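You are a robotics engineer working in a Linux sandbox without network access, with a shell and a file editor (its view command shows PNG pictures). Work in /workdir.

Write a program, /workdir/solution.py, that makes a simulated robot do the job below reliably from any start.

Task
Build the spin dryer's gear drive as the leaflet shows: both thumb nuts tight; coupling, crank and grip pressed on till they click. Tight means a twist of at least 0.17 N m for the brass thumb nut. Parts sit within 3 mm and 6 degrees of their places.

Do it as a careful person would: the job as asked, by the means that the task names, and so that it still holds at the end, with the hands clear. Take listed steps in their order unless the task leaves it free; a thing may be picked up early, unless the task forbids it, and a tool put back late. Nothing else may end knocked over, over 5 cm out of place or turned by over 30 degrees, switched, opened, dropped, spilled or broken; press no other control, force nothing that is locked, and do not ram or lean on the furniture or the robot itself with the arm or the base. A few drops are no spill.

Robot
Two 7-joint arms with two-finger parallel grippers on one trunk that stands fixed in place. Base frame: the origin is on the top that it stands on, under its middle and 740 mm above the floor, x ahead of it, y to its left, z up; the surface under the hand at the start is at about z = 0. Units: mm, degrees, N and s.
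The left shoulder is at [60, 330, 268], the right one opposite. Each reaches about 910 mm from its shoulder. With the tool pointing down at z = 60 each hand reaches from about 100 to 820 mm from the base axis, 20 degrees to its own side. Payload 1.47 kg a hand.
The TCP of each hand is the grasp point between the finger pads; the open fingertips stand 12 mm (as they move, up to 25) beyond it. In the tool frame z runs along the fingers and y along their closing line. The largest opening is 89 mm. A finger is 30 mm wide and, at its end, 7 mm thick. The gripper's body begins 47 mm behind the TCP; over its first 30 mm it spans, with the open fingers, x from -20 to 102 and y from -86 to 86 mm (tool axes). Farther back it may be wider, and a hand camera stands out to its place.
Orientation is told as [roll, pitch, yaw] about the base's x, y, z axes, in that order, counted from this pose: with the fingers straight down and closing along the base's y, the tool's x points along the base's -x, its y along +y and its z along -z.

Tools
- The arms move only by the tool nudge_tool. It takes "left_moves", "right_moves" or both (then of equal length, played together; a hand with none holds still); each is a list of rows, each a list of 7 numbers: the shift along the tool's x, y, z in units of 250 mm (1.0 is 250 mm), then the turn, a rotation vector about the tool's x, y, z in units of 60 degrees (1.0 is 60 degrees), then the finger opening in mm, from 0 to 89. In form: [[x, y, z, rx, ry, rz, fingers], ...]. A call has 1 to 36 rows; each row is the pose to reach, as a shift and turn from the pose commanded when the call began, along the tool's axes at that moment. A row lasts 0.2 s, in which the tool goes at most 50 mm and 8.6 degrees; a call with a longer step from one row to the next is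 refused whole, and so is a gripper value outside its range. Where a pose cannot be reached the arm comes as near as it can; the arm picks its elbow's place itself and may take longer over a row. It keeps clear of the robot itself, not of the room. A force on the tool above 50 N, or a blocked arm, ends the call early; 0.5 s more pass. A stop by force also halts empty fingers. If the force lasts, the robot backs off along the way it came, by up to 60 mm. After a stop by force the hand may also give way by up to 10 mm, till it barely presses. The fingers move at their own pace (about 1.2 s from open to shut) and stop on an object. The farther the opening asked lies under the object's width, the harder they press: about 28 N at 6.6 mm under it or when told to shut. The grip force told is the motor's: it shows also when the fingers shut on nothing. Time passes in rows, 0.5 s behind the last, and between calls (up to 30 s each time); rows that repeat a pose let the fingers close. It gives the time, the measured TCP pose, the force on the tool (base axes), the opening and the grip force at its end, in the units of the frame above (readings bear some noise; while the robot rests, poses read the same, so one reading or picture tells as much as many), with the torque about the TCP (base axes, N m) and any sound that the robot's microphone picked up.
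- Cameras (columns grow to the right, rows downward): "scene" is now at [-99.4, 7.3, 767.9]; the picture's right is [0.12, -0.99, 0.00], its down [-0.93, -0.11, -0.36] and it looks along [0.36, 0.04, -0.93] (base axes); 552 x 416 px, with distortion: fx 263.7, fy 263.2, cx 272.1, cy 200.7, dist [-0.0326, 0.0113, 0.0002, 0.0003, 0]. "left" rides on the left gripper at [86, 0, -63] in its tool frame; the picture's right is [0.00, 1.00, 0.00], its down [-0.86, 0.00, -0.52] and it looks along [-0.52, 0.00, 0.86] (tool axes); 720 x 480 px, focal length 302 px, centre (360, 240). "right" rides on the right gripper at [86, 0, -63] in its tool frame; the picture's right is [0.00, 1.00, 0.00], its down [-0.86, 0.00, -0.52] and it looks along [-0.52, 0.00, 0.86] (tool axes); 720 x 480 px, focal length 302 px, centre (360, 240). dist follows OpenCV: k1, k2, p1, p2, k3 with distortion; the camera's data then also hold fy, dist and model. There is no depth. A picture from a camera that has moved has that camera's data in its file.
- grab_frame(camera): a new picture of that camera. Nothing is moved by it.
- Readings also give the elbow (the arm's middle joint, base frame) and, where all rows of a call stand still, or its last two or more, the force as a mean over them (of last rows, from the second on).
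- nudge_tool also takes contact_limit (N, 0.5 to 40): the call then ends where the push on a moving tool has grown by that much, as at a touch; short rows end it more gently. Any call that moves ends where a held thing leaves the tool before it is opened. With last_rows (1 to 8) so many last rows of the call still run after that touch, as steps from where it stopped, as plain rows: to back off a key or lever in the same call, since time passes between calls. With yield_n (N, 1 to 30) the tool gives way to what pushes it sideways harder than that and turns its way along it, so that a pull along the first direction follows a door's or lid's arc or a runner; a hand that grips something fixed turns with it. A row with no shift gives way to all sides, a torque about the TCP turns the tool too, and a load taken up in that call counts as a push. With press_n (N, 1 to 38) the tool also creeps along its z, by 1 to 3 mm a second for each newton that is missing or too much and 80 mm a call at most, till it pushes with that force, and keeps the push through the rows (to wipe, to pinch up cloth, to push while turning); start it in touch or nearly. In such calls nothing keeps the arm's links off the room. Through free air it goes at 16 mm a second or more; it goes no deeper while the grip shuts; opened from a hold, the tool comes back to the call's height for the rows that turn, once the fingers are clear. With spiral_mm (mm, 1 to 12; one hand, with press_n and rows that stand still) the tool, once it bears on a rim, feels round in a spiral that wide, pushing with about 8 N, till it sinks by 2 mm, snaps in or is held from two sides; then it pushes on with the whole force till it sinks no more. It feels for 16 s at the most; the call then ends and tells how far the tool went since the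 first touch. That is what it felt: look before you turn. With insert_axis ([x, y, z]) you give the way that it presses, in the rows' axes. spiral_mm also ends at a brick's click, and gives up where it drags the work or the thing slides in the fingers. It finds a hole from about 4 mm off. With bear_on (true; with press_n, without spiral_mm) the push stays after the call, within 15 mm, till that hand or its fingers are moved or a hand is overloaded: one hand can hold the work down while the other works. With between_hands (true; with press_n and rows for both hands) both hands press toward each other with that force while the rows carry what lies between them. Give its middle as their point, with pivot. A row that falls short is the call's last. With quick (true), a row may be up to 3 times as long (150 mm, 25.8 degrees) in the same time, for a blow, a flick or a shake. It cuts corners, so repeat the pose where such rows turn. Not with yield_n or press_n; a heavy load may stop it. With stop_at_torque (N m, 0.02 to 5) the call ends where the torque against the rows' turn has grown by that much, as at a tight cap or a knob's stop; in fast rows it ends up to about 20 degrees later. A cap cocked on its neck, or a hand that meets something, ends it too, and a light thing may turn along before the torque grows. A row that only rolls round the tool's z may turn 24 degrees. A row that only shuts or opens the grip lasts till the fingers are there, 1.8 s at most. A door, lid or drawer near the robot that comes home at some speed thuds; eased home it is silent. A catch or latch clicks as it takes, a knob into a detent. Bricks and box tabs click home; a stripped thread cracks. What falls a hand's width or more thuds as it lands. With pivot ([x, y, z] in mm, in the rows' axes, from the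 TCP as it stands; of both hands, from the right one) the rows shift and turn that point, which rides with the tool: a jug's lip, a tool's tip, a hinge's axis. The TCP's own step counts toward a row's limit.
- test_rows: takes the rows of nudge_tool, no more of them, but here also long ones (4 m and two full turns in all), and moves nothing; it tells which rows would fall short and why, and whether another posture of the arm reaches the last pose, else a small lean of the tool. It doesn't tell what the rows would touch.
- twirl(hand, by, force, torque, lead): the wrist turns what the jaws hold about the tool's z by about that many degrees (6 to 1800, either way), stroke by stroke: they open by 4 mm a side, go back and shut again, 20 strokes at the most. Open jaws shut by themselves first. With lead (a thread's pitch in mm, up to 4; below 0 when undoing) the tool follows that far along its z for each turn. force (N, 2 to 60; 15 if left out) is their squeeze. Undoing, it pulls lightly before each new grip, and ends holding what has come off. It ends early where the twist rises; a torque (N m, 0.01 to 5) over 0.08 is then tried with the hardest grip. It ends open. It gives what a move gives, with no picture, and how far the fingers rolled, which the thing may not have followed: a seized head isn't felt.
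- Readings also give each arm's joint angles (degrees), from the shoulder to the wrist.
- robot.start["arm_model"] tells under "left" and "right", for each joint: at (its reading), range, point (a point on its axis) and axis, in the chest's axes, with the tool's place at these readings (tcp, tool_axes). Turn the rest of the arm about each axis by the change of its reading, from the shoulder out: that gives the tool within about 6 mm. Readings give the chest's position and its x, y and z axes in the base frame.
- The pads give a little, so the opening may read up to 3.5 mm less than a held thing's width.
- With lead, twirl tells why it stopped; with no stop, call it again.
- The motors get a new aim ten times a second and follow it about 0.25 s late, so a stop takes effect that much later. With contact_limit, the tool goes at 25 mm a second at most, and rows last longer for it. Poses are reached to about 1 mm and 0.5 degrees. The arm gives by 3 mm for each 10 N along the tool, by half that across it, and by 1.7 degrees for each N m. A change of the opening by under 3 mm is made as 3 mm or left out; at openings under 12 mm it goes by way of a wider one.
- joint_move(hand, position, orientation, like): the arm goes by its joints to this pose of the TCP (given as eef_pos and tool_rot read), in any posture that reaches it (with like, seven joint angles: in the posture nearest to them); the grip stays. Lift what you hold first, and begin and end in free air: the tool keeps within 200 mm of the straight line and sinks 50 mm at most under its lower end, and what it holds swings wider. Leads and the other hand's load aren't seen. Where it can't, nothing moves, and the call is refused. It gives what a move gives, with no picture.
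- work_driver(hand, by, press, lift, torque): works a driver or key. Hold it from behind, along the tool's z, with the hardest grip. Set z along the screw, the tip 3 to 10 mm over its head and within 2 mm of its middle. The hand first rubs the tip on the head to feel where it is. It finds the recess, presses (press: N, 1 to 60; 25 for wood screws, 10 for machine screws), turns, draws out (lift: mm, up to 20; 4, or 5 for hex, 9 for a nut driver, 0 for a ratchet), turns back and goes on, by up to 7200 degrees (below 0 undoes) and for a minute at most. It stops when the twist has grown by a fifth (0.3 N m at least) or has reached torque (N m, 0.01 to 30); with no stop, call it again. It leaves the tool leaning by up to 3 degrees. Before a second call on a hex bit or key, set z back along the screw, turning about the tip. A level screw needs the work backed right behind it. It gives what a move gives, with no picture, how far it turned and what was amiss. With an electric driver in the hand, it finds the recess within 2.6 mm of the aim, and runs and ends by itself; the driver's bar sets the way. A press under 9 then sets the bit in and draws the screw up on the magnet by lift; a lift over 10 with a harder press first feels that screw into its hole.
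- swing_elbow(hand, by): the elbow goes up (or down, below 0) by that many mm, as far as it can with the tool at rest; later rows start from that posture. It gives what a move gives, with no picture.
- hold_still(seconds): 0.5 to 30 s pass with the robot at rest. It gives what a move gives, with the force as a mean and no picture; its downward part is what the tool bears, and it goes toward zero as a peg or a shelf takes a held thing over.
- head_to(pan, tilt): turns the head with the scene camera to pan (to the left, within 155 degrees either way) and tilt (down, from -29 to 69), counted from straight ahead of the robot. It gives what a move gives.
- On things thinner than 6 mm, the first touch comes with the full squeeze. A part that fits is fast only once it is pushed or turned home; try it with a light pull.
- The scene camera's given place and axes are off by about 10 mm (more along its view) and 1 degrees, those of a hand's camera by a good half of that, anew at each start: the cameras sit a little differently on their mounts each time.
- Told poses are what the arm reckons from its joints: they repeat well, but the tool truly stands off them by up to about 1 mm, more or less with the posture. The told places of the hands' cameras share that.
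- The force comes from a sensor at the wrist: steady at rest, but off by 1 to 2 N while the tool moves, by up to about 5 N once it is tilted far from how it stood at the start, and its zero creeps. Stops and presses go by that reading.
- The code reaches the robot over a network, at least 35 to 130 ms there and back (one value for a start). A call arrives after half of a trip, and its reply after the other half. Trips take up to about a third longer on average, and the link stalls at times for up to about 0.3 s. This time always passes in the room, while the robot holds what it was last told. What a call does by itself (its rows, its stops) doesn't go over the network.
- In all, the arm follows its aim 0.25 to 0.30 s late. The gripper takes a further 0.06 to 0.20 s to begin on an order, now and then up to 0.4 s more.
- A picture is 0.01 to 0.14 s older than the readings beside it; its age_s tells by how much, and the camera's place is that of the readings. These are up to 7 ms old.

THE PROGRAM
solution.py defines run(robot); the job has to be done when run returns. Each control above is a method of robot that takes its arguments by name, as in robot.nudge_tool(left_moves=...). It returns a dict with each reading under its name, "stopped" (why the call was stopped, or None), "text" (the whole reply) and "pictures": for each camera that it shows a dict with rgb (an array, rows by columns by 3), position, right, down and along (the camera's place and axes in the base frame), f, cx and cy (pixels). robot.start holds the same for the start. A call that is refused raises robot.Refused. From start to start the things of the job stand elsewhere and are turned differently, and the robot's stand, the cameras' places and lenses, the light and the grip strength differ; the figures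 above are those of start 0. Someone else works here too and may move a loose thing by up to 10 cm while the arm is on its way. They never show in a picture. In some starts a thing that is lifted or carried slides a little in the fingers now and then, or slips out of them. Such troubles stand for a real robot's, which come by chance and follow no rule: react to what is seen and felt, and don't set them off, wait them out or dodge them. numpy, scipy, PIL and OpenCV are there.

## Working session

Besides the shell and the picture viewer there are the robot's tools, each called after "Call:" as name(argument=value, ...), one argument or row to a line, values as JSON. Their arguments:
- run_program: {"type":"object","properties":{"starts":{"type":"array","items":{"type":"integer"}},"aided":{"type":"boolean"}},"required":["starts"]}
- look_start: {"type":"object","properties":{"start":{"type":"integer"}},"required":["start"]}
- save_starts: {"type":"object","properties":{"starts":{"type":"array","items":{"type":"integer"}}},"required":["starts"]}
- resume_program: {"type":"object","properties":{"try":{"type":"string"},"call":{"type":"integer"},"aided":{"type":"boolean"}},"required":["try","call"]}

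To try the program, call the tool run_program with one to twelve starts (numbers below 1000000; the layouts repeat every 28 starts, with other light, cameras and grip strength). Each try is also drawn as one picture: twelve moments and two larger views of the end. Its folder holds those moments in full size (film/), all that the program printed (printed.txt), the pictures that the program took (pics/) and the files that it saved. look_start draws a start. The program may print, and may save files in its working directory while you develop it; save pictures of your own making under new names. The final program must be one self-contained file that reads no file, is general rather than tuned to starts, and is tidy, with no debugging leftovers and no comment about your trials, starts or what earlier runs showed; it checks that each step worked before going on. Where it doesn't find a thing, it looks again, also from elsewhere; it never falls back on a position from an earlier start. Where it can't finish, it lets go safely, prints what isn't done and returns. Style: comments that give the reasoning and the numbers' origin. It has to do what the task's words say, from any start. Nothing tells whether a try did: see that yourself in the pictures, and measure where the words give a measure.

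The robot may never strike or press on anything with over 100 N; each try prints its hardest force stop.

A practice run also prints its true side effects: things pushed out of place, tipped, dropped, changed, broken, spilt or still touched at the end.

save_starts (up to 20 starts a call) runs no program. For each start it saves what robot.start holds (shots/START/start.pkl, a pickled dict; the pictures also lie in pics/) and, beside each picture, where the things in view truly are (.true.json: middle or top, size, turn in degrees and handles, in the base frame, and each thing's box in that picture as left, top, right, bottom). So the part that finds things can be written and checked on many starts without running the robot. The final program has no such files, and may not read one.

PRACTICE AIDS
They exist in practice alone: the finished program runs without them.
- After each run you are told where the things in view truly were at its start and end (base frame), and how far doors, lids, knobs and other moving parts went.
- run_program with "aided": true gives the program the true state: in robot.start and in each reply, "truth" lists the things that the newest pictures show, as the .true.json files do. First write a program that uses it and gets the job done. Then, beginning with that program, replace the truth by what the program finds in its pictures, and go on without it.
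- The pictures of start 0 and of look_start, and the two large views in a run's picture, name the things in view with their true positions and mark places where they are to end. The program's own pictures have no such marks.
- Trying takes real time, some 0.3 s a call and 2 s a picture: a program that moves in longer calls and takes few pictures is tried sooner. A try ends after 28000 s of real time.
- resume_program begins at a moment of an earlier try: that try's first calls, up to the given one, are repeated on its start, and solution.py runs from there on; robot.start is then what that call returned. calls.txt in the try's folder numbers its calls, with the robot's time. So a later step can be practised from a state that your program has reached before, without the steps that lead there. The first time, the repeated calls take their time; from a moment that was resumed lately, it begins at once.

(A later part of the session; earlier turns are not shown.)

```bash
cd /workdir && ls && ls src dev runs && wc -l src/*.py dev/*.py && cat src/a_geometry.py src/b_things.py
```

```text
dev
pics
runs
shots
solution.py
src
start0
dev:
build.sh
cal0.pkl
cal1.pkl
crop.py
draw.py
dv.py
ex1.py
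ex2.py
ex3.py
ex4.py
ex5.py
geo1.py
geo2.py
geo3.py
geo4.py
geo5.py
geo6.py
kin0.py
lib0.py
mont.py
mont0.png
mont1.png
mont2.png
resume.txt
t1.py
t2.py
t3.py
t4.py
truth.py
v.png
v2.png
v3.png
vis0.py
x1.py
x2.py
x_common.py
x_room0.py

runs:
002_start1
004_start0
005_start4
006_start0
007_start3
008_start10
008_start22
008_start3
008_start6
009_start6
010_start6
011_start6
012_start6
013_start6
014_start6
015_start6
016_start6

src:
a_geometry.py
b_things.py
c_vision.py
e_arm.py
f_bench.py
  110 src/a_geometry.py
   77 src/b_things.py
  127 src/c_vision.py
  155 src/e_arm.py
  162 src/f_bench.py
    9 dev/crop.py
   24 dev/draw.py
    8 dev/dv.py
   22 dev/ex1.py
   28 dev/ex2.py
   25 dev/ex3.py
   15 dev/ex4.py
   23 dev/ex5.py
   20 dev/geo1.py
   27 dev/geo2.py
   38 dev/geo3.py
   51 dev/geo4.py
   34 dev/geo5.py
   46 dev/geo6.py
   12 dev/kin0.py
   62 dev/lib0.py
   14 dev/mont.py
   15 dev/t1.py
   20 dev/t2.py
    9 dev/t3.py
   10 dev/t4.py
   11 dev/truth.py
  104 dev/vis0.py
  120 dev/x1.py
   11 dev/x2.py
   47 dev/x_common.py
   25 dev/x_room0.py
 1461 total
import itertools

import cv2
import numpy as np
from scipy.spatial import ConvexHull
from scipy.spatial.transform import Rotation

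# ---------------------------------------------------------------------------------------------
# Poses: 4 x 4 matrices, in mm and degrees
# ---------------------------------------------------------------------------------------------

inv = np.linalg.inv
norm = np.linalg.norm
TOOL_DOWN = np.diag([-1.0, 1, -1, 1])  # the tool's axes at roll = pitch = yaw = 0


def shift(x=0.0, y=0.0, z=0.0):
    T = np.eye(4)
    T[:3, 3] = x, y, z
    return T


def turn(x=0.0, y=0.0, z=0.0):
    """The turn about a rotation vector."""
    T = np.eye(4)
    T[:3, :3] = cv2.Rodrigues(np.radians(np.array([x, y, z], float)))[0]
    return T


def turn_of(T):
    return Rotation.from_matrix(T[:3, :3]).as_rotvec(degrees=True)


def carry(T, points):
    return np.asarray(points, float) @ T[:3, :3].T + T[:3, 3]


def heading(v):
    return np.degrees(np.arctan2(v[1], v[0]))


def wrap(angle, period=360.0):
    return (angle + period / 2) % period - period / 2


def framed(axes, origin):
    """The frame with the axes of one pose and the origin of another."""
    T = axes.copy()
    T[:3, 3] = origin[:3, 3]
    return T


# ---------------------------------------------------------------------------------------------
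# Bodies: convex solids and sharp rims, used both to match pictures and to keep clear of things
# ---------------------------------------------------------------------------------------------

def ring(r, z, x=0.0, y=0.0, n=32):
    a = np.arange(n) * 2 * np.pi / n
    return np.c_[x + r * np.cos(a), y + r * np.sin(a), np.full(n, float(z))]


def lathe(profile, x=0.0, y=0.0, n=32):
    return np.vstack([ring(r, z, x, y, n) for r, z in profile])


def drum(r, z0, z1, x=0.0, y=0.0, n=32):
    return lathe([(r, z0), (r, z1)], x, y, n)


def box(xs, ys, zs):
    return np.array(list(itertools.product(xs, ys, zs)), float)


class Body:
    """solids show their outline, rims are closed lines, and cores only hide and obstruct.

    A matt body shows no edges against itself.
    """

    def __init__(self, solids=(), rims=(), cores=(), matt=False):
        self.solids, self.rims, self.matt = list(solids), list(rims), matt
        lumps = self.solids + list(cores)
        planes = [np.unique(ConvexHull(v).equations.round(4), axis=0) for v in lumps]
        self.first = np.cumsum([0] + [len(p) for p in planes[:-1]])
        self.planes = np.vstack(planes).astype(np.float32)
        self.points = np.vstack(lumps + self.rims)
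        self.middle = (self.points.min(0) + self.points.max(0)) / 2
        self.radius = norm(self.points - self.middle, axis=1).max()

    def heights(self, points):
        return self.planes[:, :3] @ points.T.astype(np.float32) + self.planes[:, 3:]

    def distance(self, points):
        """A lower bound of each point's distance, below 0 inside."""
        far = norm(points - self.middle, axis=1) - self.radius
        near = far < 100
        if near.any():
            far[near] = np.maximum.reduceat(self.heights(points[near]), self.first).min(0)
        return far

    def hides(self, eye, points, swell):
        """Which lines of sight pass through the body, made thicker by swell."""
        at_eye = self.heights(eye[None]) - np.float32(swell)
        at_end = self.heights(points) - np.float32(swell)
        with np.errstate(divide="ignore", invalid="ignore"):
            t = at_eye / (at_eye - at_end)
        enter = np.maximum.reduceat(np.where(at_eye > 0, np.where(at_end > 0, 2, t), 0), self.first)
        leave = np.minimum.reduceat(np.where(at_end > 0, t, 1), self.first)
        return (enter < leave).any(0)


# ---------------------------------------------------------------------------------------------
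# The things. Sizes were measured in close pictures; a part's origin is the middle of its foot
# and its z is its axis as mounted.
# ---------------------------------------------------------------------------------------------

def teeth(n, z, phase=0.0):
    """The outline of a gear of module 1.5, with a tooth on x when phase is 0."""
    a = (np.arange(n)[:, None] + phase + [-0.3, -0.22, -0.08, 0.08, 0.22, 0.3]) * 2 * np.pi / n
    r = 0.75 * n + np.array([-1.9, 0, 1.5, 1.5, 0, -1.9])
    return np.c_[(r * np.cos(a)).ravel(), (r * np.sin(a)).ravel(), np.full(6 * n, float(z))]


def oblong(x, y, z):
    return np.array([[-x, -y, z], [x, -y, z], [x, y, z], [-x, y, z]], float)


PLATE_TOP, PILLAR_TOP, STUD_TOP, STUD_X = 10.0, 44.6, 63.0, 88.0
PIN_X = {"yellow": -29.95, "white": 6.55, "pinion": 39.9}
PIN_TOP = {"yellow": 40.0, "white": 44.4, "pinion": 35.9}
BASE = Body(
    solids=[lathe([(3.63, 10), (3.63, 12.4), (2.2, 13.2)], x, y, 16)
            for x in (-70, 70) for y in (-29.1, 29.1)]
    + [lathe([(2.82, 10), (2.82, PIN_TOP[k] - 1), (1.8, PIN_TOP[k])], PIN_X[k], 0, 16) for k in PIN_X]
    + [drum(7.9, PLATE_TOP, PILLAR_TOP, x) for x in (-STUD_X, STUD_X)]
    + [lathe([(2.9, PILLAR_TOP), (2.9, STUD_TOP - 1), (1.9, STUD_TOP)], x, 0, 16)
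       for x in (-STUD_X, STUD_X)],
    rims=[oblong(104.3, 39.26, PLATE_TOP)],
    cores=[box((-104.3, 104.3), (-39.26, 39.26), (0, PLATE_TOP))])

BODIES = {
    "pinion": Body(
        solids=[drum(6.3, 8.2, 32.3), drum(4.75, 32.3, 47), lathe([(3.5, 47), (3.5, 55), (2.5, 56)])],
        rims=[teeth(12, 8.2), teeth(12, 0)], cores=[drum(10, 0, 8.2)]),
    "white": Body(
        solids=[drum(6.2, 20.5, 32)],
        rims=[teeth(32, 8.2), teeth(32, 0), teeth(12, 20.5), ring(3.0, 32)],
        cores=[drum(25, 0, 8.2), drum(9, 8.2, 20.5)]),
    "spacer": Body(solids=[drum(9, 0, 12.8)], rims=[ring(9, 12.8), ring(3.8, 12.8)]),
    "yellow": Body(
        solids=[drum(10, 8, 20.5), drum(6.9, 20.5, 52), lathe([(5.7, 52), (5.7, 60.6), (4.3, 62)], n=6)],
        rims=[teeth(36, 8, 0.5), teeth(36, 0, 0.5), ring(4.3, 62, n=6)], cores=[drum(28, 0, 8)]),
    "bridge": Body(
        solids=[box((-103, 103), (-16, 16), (0, 7))],
        rims=[oblong(103, 16, 7), ring(3.2, 7, -STUD_X), ring(7.1, 7, PIN_X["yellow"]),
              ring(5.05, 7, PIN_X["pinion"]), ring(3.2, 7, STUD_X)]),
    "nut": Body(solids=[drum(12.4, 0, 12)], rims=[ring(12.4, 12), ring(2.9, 12)]),
    "coupling": Body(
        solids=[drum(10.85, 0, 11.2)]
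        + [carry(turn(z=a), box((5.2, 10.4), (-2.15, 2.15), (11.2, 16))) for a in (0, 120, 240)]),
    "crank": Body(
        solids=[drum(12, 0, 12.2), drum(8.8, 0, 12.1, 61), box((5, 61), (-6.3, 6.3), (0.4, 10.3)),
                lathe([(3.95, 12.1), (3.95, 36.5), (3, 37.5)], 61)]),
    "grip": Body(solids=[lathe([(10.8, 0), (10.8, 34.5), (7.7, 37.6)])]),
}


def fingertip(opening):
    """How far the tips stand beyond the TCP: the fingers swing on links 55 mm long."""
    return np.sqrt(55 ** 2 - (35.465 - (88.8 - min(opening, 88.8)) / 2) ** 2) - 29.48


def fingers(opening):
    """Both fingers in the tool frame: blade, pad and rib, and the knuckles that hide them."""
    def slab(half, corner, ys, end):
        a = np.radians([0, 30, 60, 90])
        side = np.vstack([np.c_[half - corner + corner * np.cos(a), end - corner + corner * np.sin(a)],
                          [half, -54.5]])
        return np.array([[s * x, y, z] for x, z in side for s in (1, -1) for y in ys])

    def both(lumps):
        return [(v + [0, opening / 2, fingertip(opening)]) * [1, s, 1] for v in lumps for s in (1, -1)]

    return Body(solids=both([slab(15.93, 3.91, (2.08, 6.93), 0), slab(14.61, 2.69, (0.08, 2.08), -1.33),
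                             box((-7.82, 7.82), (2.08, 13.91), (-54.5, -11.56))]),
                cores=both([box((-18, 18), (-3, 34), (-77.5, -39.5))]), matt=True)
```

```bash
cd /workdir && cat src/c_vision.py src/e_arm.py
```

```text
# ---------------------------------------------------------------------------------------------
# Matching bodies to pictures by their edges
# ---------------------------------------------------------------------------------------------

def told_pose(picture):
    T = shift(*picture["position"])
    T[:3, :3] = Rotation.from_matrix(np.array([picture[k] for k in ("right", "down", "along")]).T).as_matrix()
    return T


class View:
    """One picture, taken from pose."""

    def __init__(self, picture, pose, hiding=()):
        self.rgb = picture["rgb"]
        self.image = cv2.GaussianBlur(self.rgb.astype(np.float32), (0, 0), 0.6)
        self.pose = pose
        self.eye = self.pose[:3, 3]
        self.f = np.array([picture["f"], picture.get("fy", picture["f"])])
        self.centre = np.array([picture["cx"], picture["cy"]]) - 0.5  # pixel middles are whole
        self.dist = picture.get("dist")
        self.size = np.array(self.rgb.shape[1::-1])
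        self.hiding = list(hiding)  # (body, pose) of what the hand itself puts into the picture

    def project(self, points):
        C = (points - self.eye) @ self.pose[:3, :3]
        p = C[..., :2] / np.maximum(C[..., 2:], 1.0)
        if self.dist is not None:
            r2 = np.minimum((p * p).sum(-1, keepdims=True), 2.5)
            p = p * (1 + self.dist[0] * r2 + self.dist[1] * r2 ** 2)
        return p * self.f + self.centre

    def shows(self, pixels, border=3):
        return ((pixels > border) & (pixels < self.size - 1 - border)).all(-1)

    def colours(self, pixels):
        p = pixels.astype(np.float32)
        return cv2.remap(self.image, p[..., 0], p[..., 1], cv2.INTER_LINEAR,
                         borderMode=cv2.BORDER_REPLICATE)

    def contour(self, body, T, others=(), step=2.0):
        """Points on the body's visible edges, about step pixels apart, with their image normals."""
        starts, ends = [], []
        for k, lump in enumerate(body.solids + body.rims):
            if k < len(body.solids):
                flat = self.project(carry(T, lump)).astype(np.float32)
                lump = lump[cv2.convexHull(flat, returnPoints=False)[:, 0]]
            starts.append(lump)
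            ends.append(np.roll(lump, -1, 0))
        A, B = np.vstack(starts), np.vstack(ends)
        along = self.project(carry(T, B)) - self.project(carry(T, A))
        length = norm(along, axis=1) + 1e-9
        run = np.r_[0, np.cumsum(np.minimum(length, 1000))]
        at = np.arange(step / 2, run[-1], step)
        k = np.searchsorted(run, at) - 1
        own = A[k] + (B - A)[k] * ((at - run[k]) / np.diff(run)[k])[:, None]
        normals = (along[:, ::-1] * [1, -1] / length[:, None])[k]
        points = carry(T, own)
        seen = self.shows(self.project(points))
        eye = carry(inv(T), self.eye)
        seen[seen] = ~body.hides(eye, 2 * own[seen] - eye if body.matt else own[seen], -0.12)
        for other, U in self.hiding + list(others):
            back = inv(U)
            seen[seen] = ~other.hides(carry(back, self.eye), carry(back, points[seen]), 0.7)
        return points[seen], normals[seen]

    def edges(self, pixels, normals, reach):
        """The offset of the strongest near edge along each normal, and its strength from 0 to 1."""
        t = np.arange(-reach - 1, reach + 1.01, 0.5)
        line = pixels[:, None] + t[None, :, None] * normals[:, None]
        sideways = normals[:, None, ::-1] * [-1, 1]
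        profile = sum(self.colours(line + s * sideways) for s in (-0.8, 0, 0.8)) / 3
        g = norm(profile[:, 2:] - profile[:, :-2], axis=2)
        t = t[2:-2]
        peak = (g[:, 1:-1] >= g[:, :-2]) & (g[:, 1:-1] > g[:, 2:])
        k = np.argmax(peak * g[:, 1:-1] * np.exp(-(t / reach) ** 2), axis=1)
        a, b, c = (g[np.arange(len(g)), k + i] for i in range(3))
        offset = t[k] + 0.25 * (a - c) / np.minimum(a - 2 * b + c, -1e-6)
        return offset, np.where(peak.any(1), np.clip(b / 12, 0, 1), 0)  # 12 grey levels: beyond grain

    def match(self, body, T, others=()):
        """The share of the body's visible edges that the picture bears out, and their length."""
        points, normals = self.contour(body, T, others)
        if len(points) < 10:
            return 0.0, 0
        offset, strength = self.edges(self.project(points), normals, 2.0)
        return float(np.mean(strength * np.exp(-(offset / 0.8) ** 2))), 2 * len(points)


def fit(views, body, T, sigma, frame=None, others=(), reaches=(6, 4, 3, 2, 1.5, 1.5)):
    """The pose near T in which the body's edges lie on those in the pictures.

    sigma tells how far it is expected to be shifted and turned along the axes of frame (0: not
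    at all); reaches are the search widths of the rounds, in pixels.
    """
    frame = shift(*T[:3, 3]) if frame is None else frame
    sigma = np.array(sigma, float)
    free = np.nonzero(sigma)[0]
    x = np.zeros(6)

    def motion(x):
        return frame @ shift(*x[:3]) @ turn(*x[3:]) @ inv(frame)

    for reach in reaches:
        now = motion(x)
        nudges = [motion(x + 0.01 * np.eye(6)[k]) @ inv(now) for k in free]
        rows = []
        for view in views:
            points, normals = view.contour(body, now @ T, others)
            if len(points):
                pixels = view.project(points)
                slopes = [((view.project(carry(M, points)) - pixels) * normals).sum(1) / 0.01
                          for M in nudges]
                rows.append(np.column_stack([*view.edges(pixels, normals, reach), *slopes]))
        if not rows:
            break
        rows = np.vstack(rows)
        offset, strength, J = rows[:, 0], rows[:, 1], rows[:, 2:]
        step = np.zeros(len(free))
        for power in (1, 1, 1, 2, 2, 2):  # edges that don't agree count less and less
            w = strength / (1 + ((offset - J @ step) / (reach / 4)) ** 2) ** power
            step = np.linalg.solve(J.T @ (J * w[:, None]) + np.diag(sigma[free] ** -2),
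                                   J.T @ (w * offset) - x[free] / sigma[free] ** 2)
        x[free] += step
    return motion(x) @ T


# ---------------------------------------------------------------------------------------------
# The arms: kinematics, and balls that stand for their bulk
# ---------------------------------------------------------------------------------------------

SHOULDER = {"left": np.array([60.0, 330, 268]), "right": np.array([60.0, -330, 268])}
SENSE = {"left": -1, "right": 1}  # the left arm counts joints 1, 3, 5 and 7 the other way round
# From each joint to the next with all readings at 0, and the joints' ranges (from arm_model).
LINKS = np.array([(0, 0, 0), (0, 0, 0), (52.5, 0, 293), (-77.5, 0, 342.5), (0, 0, 0), (-76, 0, 97),
                  (0, 0, 149.8)])
LOWEST = np.array([-175, -116, -175, -3, -175, -95, -175.0]) + 4
HIGHEST = np.array([175, 118, 175, 181, 175, 178, 175.0]) - 4
# (joint, x, y, z, radius) in the frame behind that joint.
ARM_BALLS = np.array([(2, 0, 0, 100, 58), (2, 20, 0, 200, 55), (3, 0, 0, 0, 70), (3, -45, 0, 70, 58),
                      (3, -77.5, 0, 150, 52), (3, -77.5, 0, 250, 58), (5, 0, 0, 0, 62),
                      (5, -76, 0, 0, 52), (5, -76, 0, 60, 45)])
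COLUMNS = {side: Body(cores=[drum(65, 0, 25, *at[:2], 12), drum(52, 0, 200, *at[:2], 12),
                             lathe([(55, 150), (85, 220), (85, 310), (50, 350)], *at[:2], 12)])
           for side, at in SHOULDER.items()}
# The scene camera's post: foot, ball head, clamp plate and the rod that leans back.
POST = Body(cores=[drum(50, 0, 38, n=12), drum(34, 38, 92, n=12), box((-112, 78), (-30, 30), (90, 112)),
                   np.vstack([ring(18, 106, -10, n=8), ring(18, 800, -150, n=8)])])


def frames(side, Q):
    """For postures Q: each joint's place, the axes behind it, and the tool's pose."""
    Q = np.radians(np.atleast_2d(Q))
    place, axes = np.tile(SHOULDER[side], (len(Q), 1)), np.tile(np.eye(3), (len(Q), 1, 1))
    places, all_axes = [], []
    for j in range(7):
        about = np.array([0, 1, 0] if j % 2 else [0, 0, SENSE[side]])
        axes = axes @ Rotation.from_rotvec(Q[:, j, None] * about).as_matrix()
        places.append(place)
        all_axes.append(axes)
        place = place + axes @ LINKS[j]
    tool = np.tile(np.eye(4), (len(Q), 1, 1))
    tool[:, :3, :3], tool[:, :3, 3] = axes * [-1, -1, 1], place
    return np.stack(places, 1), np.stack(all_axes, 1), tool


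def postures(side, goals):
    """Elbow-up postures for these tool poses, and which of them get there."""
    goals = np.reshape(goals, (-1, 4, 4))
    bearing = heading((goals[:, :3, 3] - 200 * goals[:, :3, 2] - SHOULDER[side]).T)
    Q = np.tile([0.0, 10, 0, 115, 0, 55, 0], (len(goals), 1))
    Q[:, 0] = SENSE[side] * bearing
    Q[:, 6] = wrap(SENSE[side] * (bearing - heading(goals[:, :2, 0].T)))
    willing = np.array([1, 1, 0.02, 1, 1, 1, 1])  # joint 3 would swing the elbow sideways
    for _ in range(40):
        places, axes, tool = frames(side, Q)
        miss = np.c_[(goals[:, :3, 3] - tool[:, :3, 3]) / 300,
                     Rotation.from_matrix(goals[:, :3, :3] @ tool[:, :3, :3].swapaxes(1, 2)).as_rotvec()]
        A = np.where(np.arange(7)[:, None] % 2, axes[..., 1], SENSE[side] * axes[..., 2])
        J = np.concatenate([np.cross(A, tool[:, None, :3, 3] - places) / 300, A], 2)
        WJ = J * willing[:, None]
        step = np.degrees(WJ @ np.linalg.solve(J.swapaxes(1, 2) @ WJ + 1e-4 * np.eye(6), miss[..., None]))[..., 0]
        if np.abs(step).max() < 1e-3:
            break
        Q = np.clip(Q + step / np.maximum(1, np.abs(step).max(1, keepdims=True) / 15), LOWEST, HIGHEST)
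    return Q, np.abs(miss).max(1) < 1e-3


def hand_balls(opening):
    """(x, y, z, radius) in the tool frame: fingertips, ribs, knuckles, body and camera."""
    half, tip = opening / 2, fingertip(opening)
    balls = [(x, s * (half + y), tip - back, r) for s in (1, -1) for xs, y, back, r in (
        ((-12, -4, 4, 12), 3.5, 4, 4), ((-12, 0, 12), 3.5, 13, 4), ((-8, 8), 6, 20, 8),
        ((-8, 8), 6, 34, 9), ((0,), 16, 56, 20)) for x in xs]
    balls += [(0, s * y, -72, 25) for s in (1, -1) for y in (15, max(half + 17, 40))]
    return np.array(balls + [(45, 0, -72, 22), (82, 0, -70, 23), (0, 0, -110, 48), (0, 0, -150, 45)], float)


def arm_balls(side, Q, hand):
    """The middles (posture, ball, xyz) and the radii of the balls of an arm and its hand."""
    places, axes, tool = frames(side, Q)
    j = ARM_BALLS[:, 0].astype(int)
    arm = places[:, j] + np.einsum("nbij,bj->nbi", axes[:, j], ARM_BALLS[:, 1:4])
    hand_at = tool[:, None, :3, 3] + np.einsum("nij,bj->nbi", tool[:, :3, :3], hand[:, :3])
    return np.concatenate([arm, hand_at], 1), np.r_[ARM_BALLS[:, 4], hand[:, 3]]


class Arm:
    """One arm's controls, in poses of the base frame."""

    def __init__(self, robot, side):
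        self.robot, self.side = robot, side
        self.read(robot.start)
        self.asked = 89.0  # the opening last asked for
        self.load = None  # (part, its pose in the tool frame)
        self.told_camera = inv(self.pose) @ told_pose(robot.start["pictures"][side])
        self.camera = self.told_camera  # the camera's true pose in the tool frame, once calibrated

    def read(self, reply):
        self.pose = shift(*reply[self.side + "_eef_pos"])
        self.pose[:3, :3] = Rotation.from_euler("xyz", reply[self.side + "_tool_rot"], degrees=True).as_matrix()
        self.pose = self.pose @ TOOL_DOWN
        self.joints = np.array(reply[self.side + "_joint angles"], float)
        self.opening = reply[self.side + "_grip_width"]
        self.force = np.array(reply[self.side + "_force"], float)
        self.torque = np.array(reply[self.side + "_wrist_torque"], float)
        self.stopped, self.text = reply["stopped"], reply["text"]

    def rows(self, poses):
        steps = [inv(self.pose) @ T for T in poses]
        return {self.side + "_moves": [[*map(float, np.r_[D[:3, 3] / 250, turn_of(D) / 60]), float(self.asked)]
                                       for D in steps]}

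    def play(self, poses, **options):
        self.read(self.robot.nudge_tool(**self.rows(poses), **options))

    def line(self, goal, mm=25.0, degrees=8.0, **options):
        """Go straight to goal, with at most these steps a row, and come to rest."""
        D = inv(self.pose) @ goal
        n = int(np.clip(np.ceil(max(norm(D[:3, 3]) / mm, norm(turn_of(D)) / degrees)), 1, 33))
        shares = [(k + 1) / n for k in range(n)] + [1, 1]
        self.play([self.pose @ shift(*s * D[:3, 3]) @ turn(*s * turn_of(D)) for s in shares], **options)

    def set_fingers(self, opening):
        self.asked = opening
        self.play([self.pose])

    def joint_move(self, q):
        goal = frames(self.side, q)[2][0]
        angles = Rotation.from_matrix((goal @ TOOL_DOWN)[:3, :3]).as_euler("xyz", degrees=True)
        self.read(self.robot.joint_move(hand=self.side, position=goal[:3, 3].tolist(),
                                        orientation=angles.tolist(), like=q.tolist()))

    def trace(self, q):
        """Lead the tool along the way that the joints would take to q."""
        n = int(np.abs(q - self.joints).sum() / 3) + 2
        poses = list(frames(self.side, np.linspace(self.joints, q, n))[2][1:])
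        for k in range(0, len(poses), 18):
            self.play(poses[k:k + 18])
            if self.stopped:
                return

    def picture(self):
        return self.robot.grab_frame(camera=self.side)["pictures"][self.side]

    def look(self):
        picture = self.picture()
        tool = told_pose(picture) @ inv(self.told_camera)
        view = View(picture, tool @ self.camera, [(fingers(self.opening), tool)])
        view.tool = tool
        return view

    def calibrate(self):
        """Find where the camera truly sits from the outline of the fingers in its picture."""
        view, body = View(self.picture(), self.told_camera), fingers(self.opening)
        # Its told place is off by about 5 mm and half a degree.
        T = fit([view], body, np.eye(4), [5, 5, 5, 0.5, 0.5, 0.5], frame=self.told_camera,
                reaches=(30, 25, 20, 15, 10, 6, 4, 3, 2, 1.5, 1.5))
        self.camera = inv(T) @ self.told_camera
        return view.match(body, T)[0]
```

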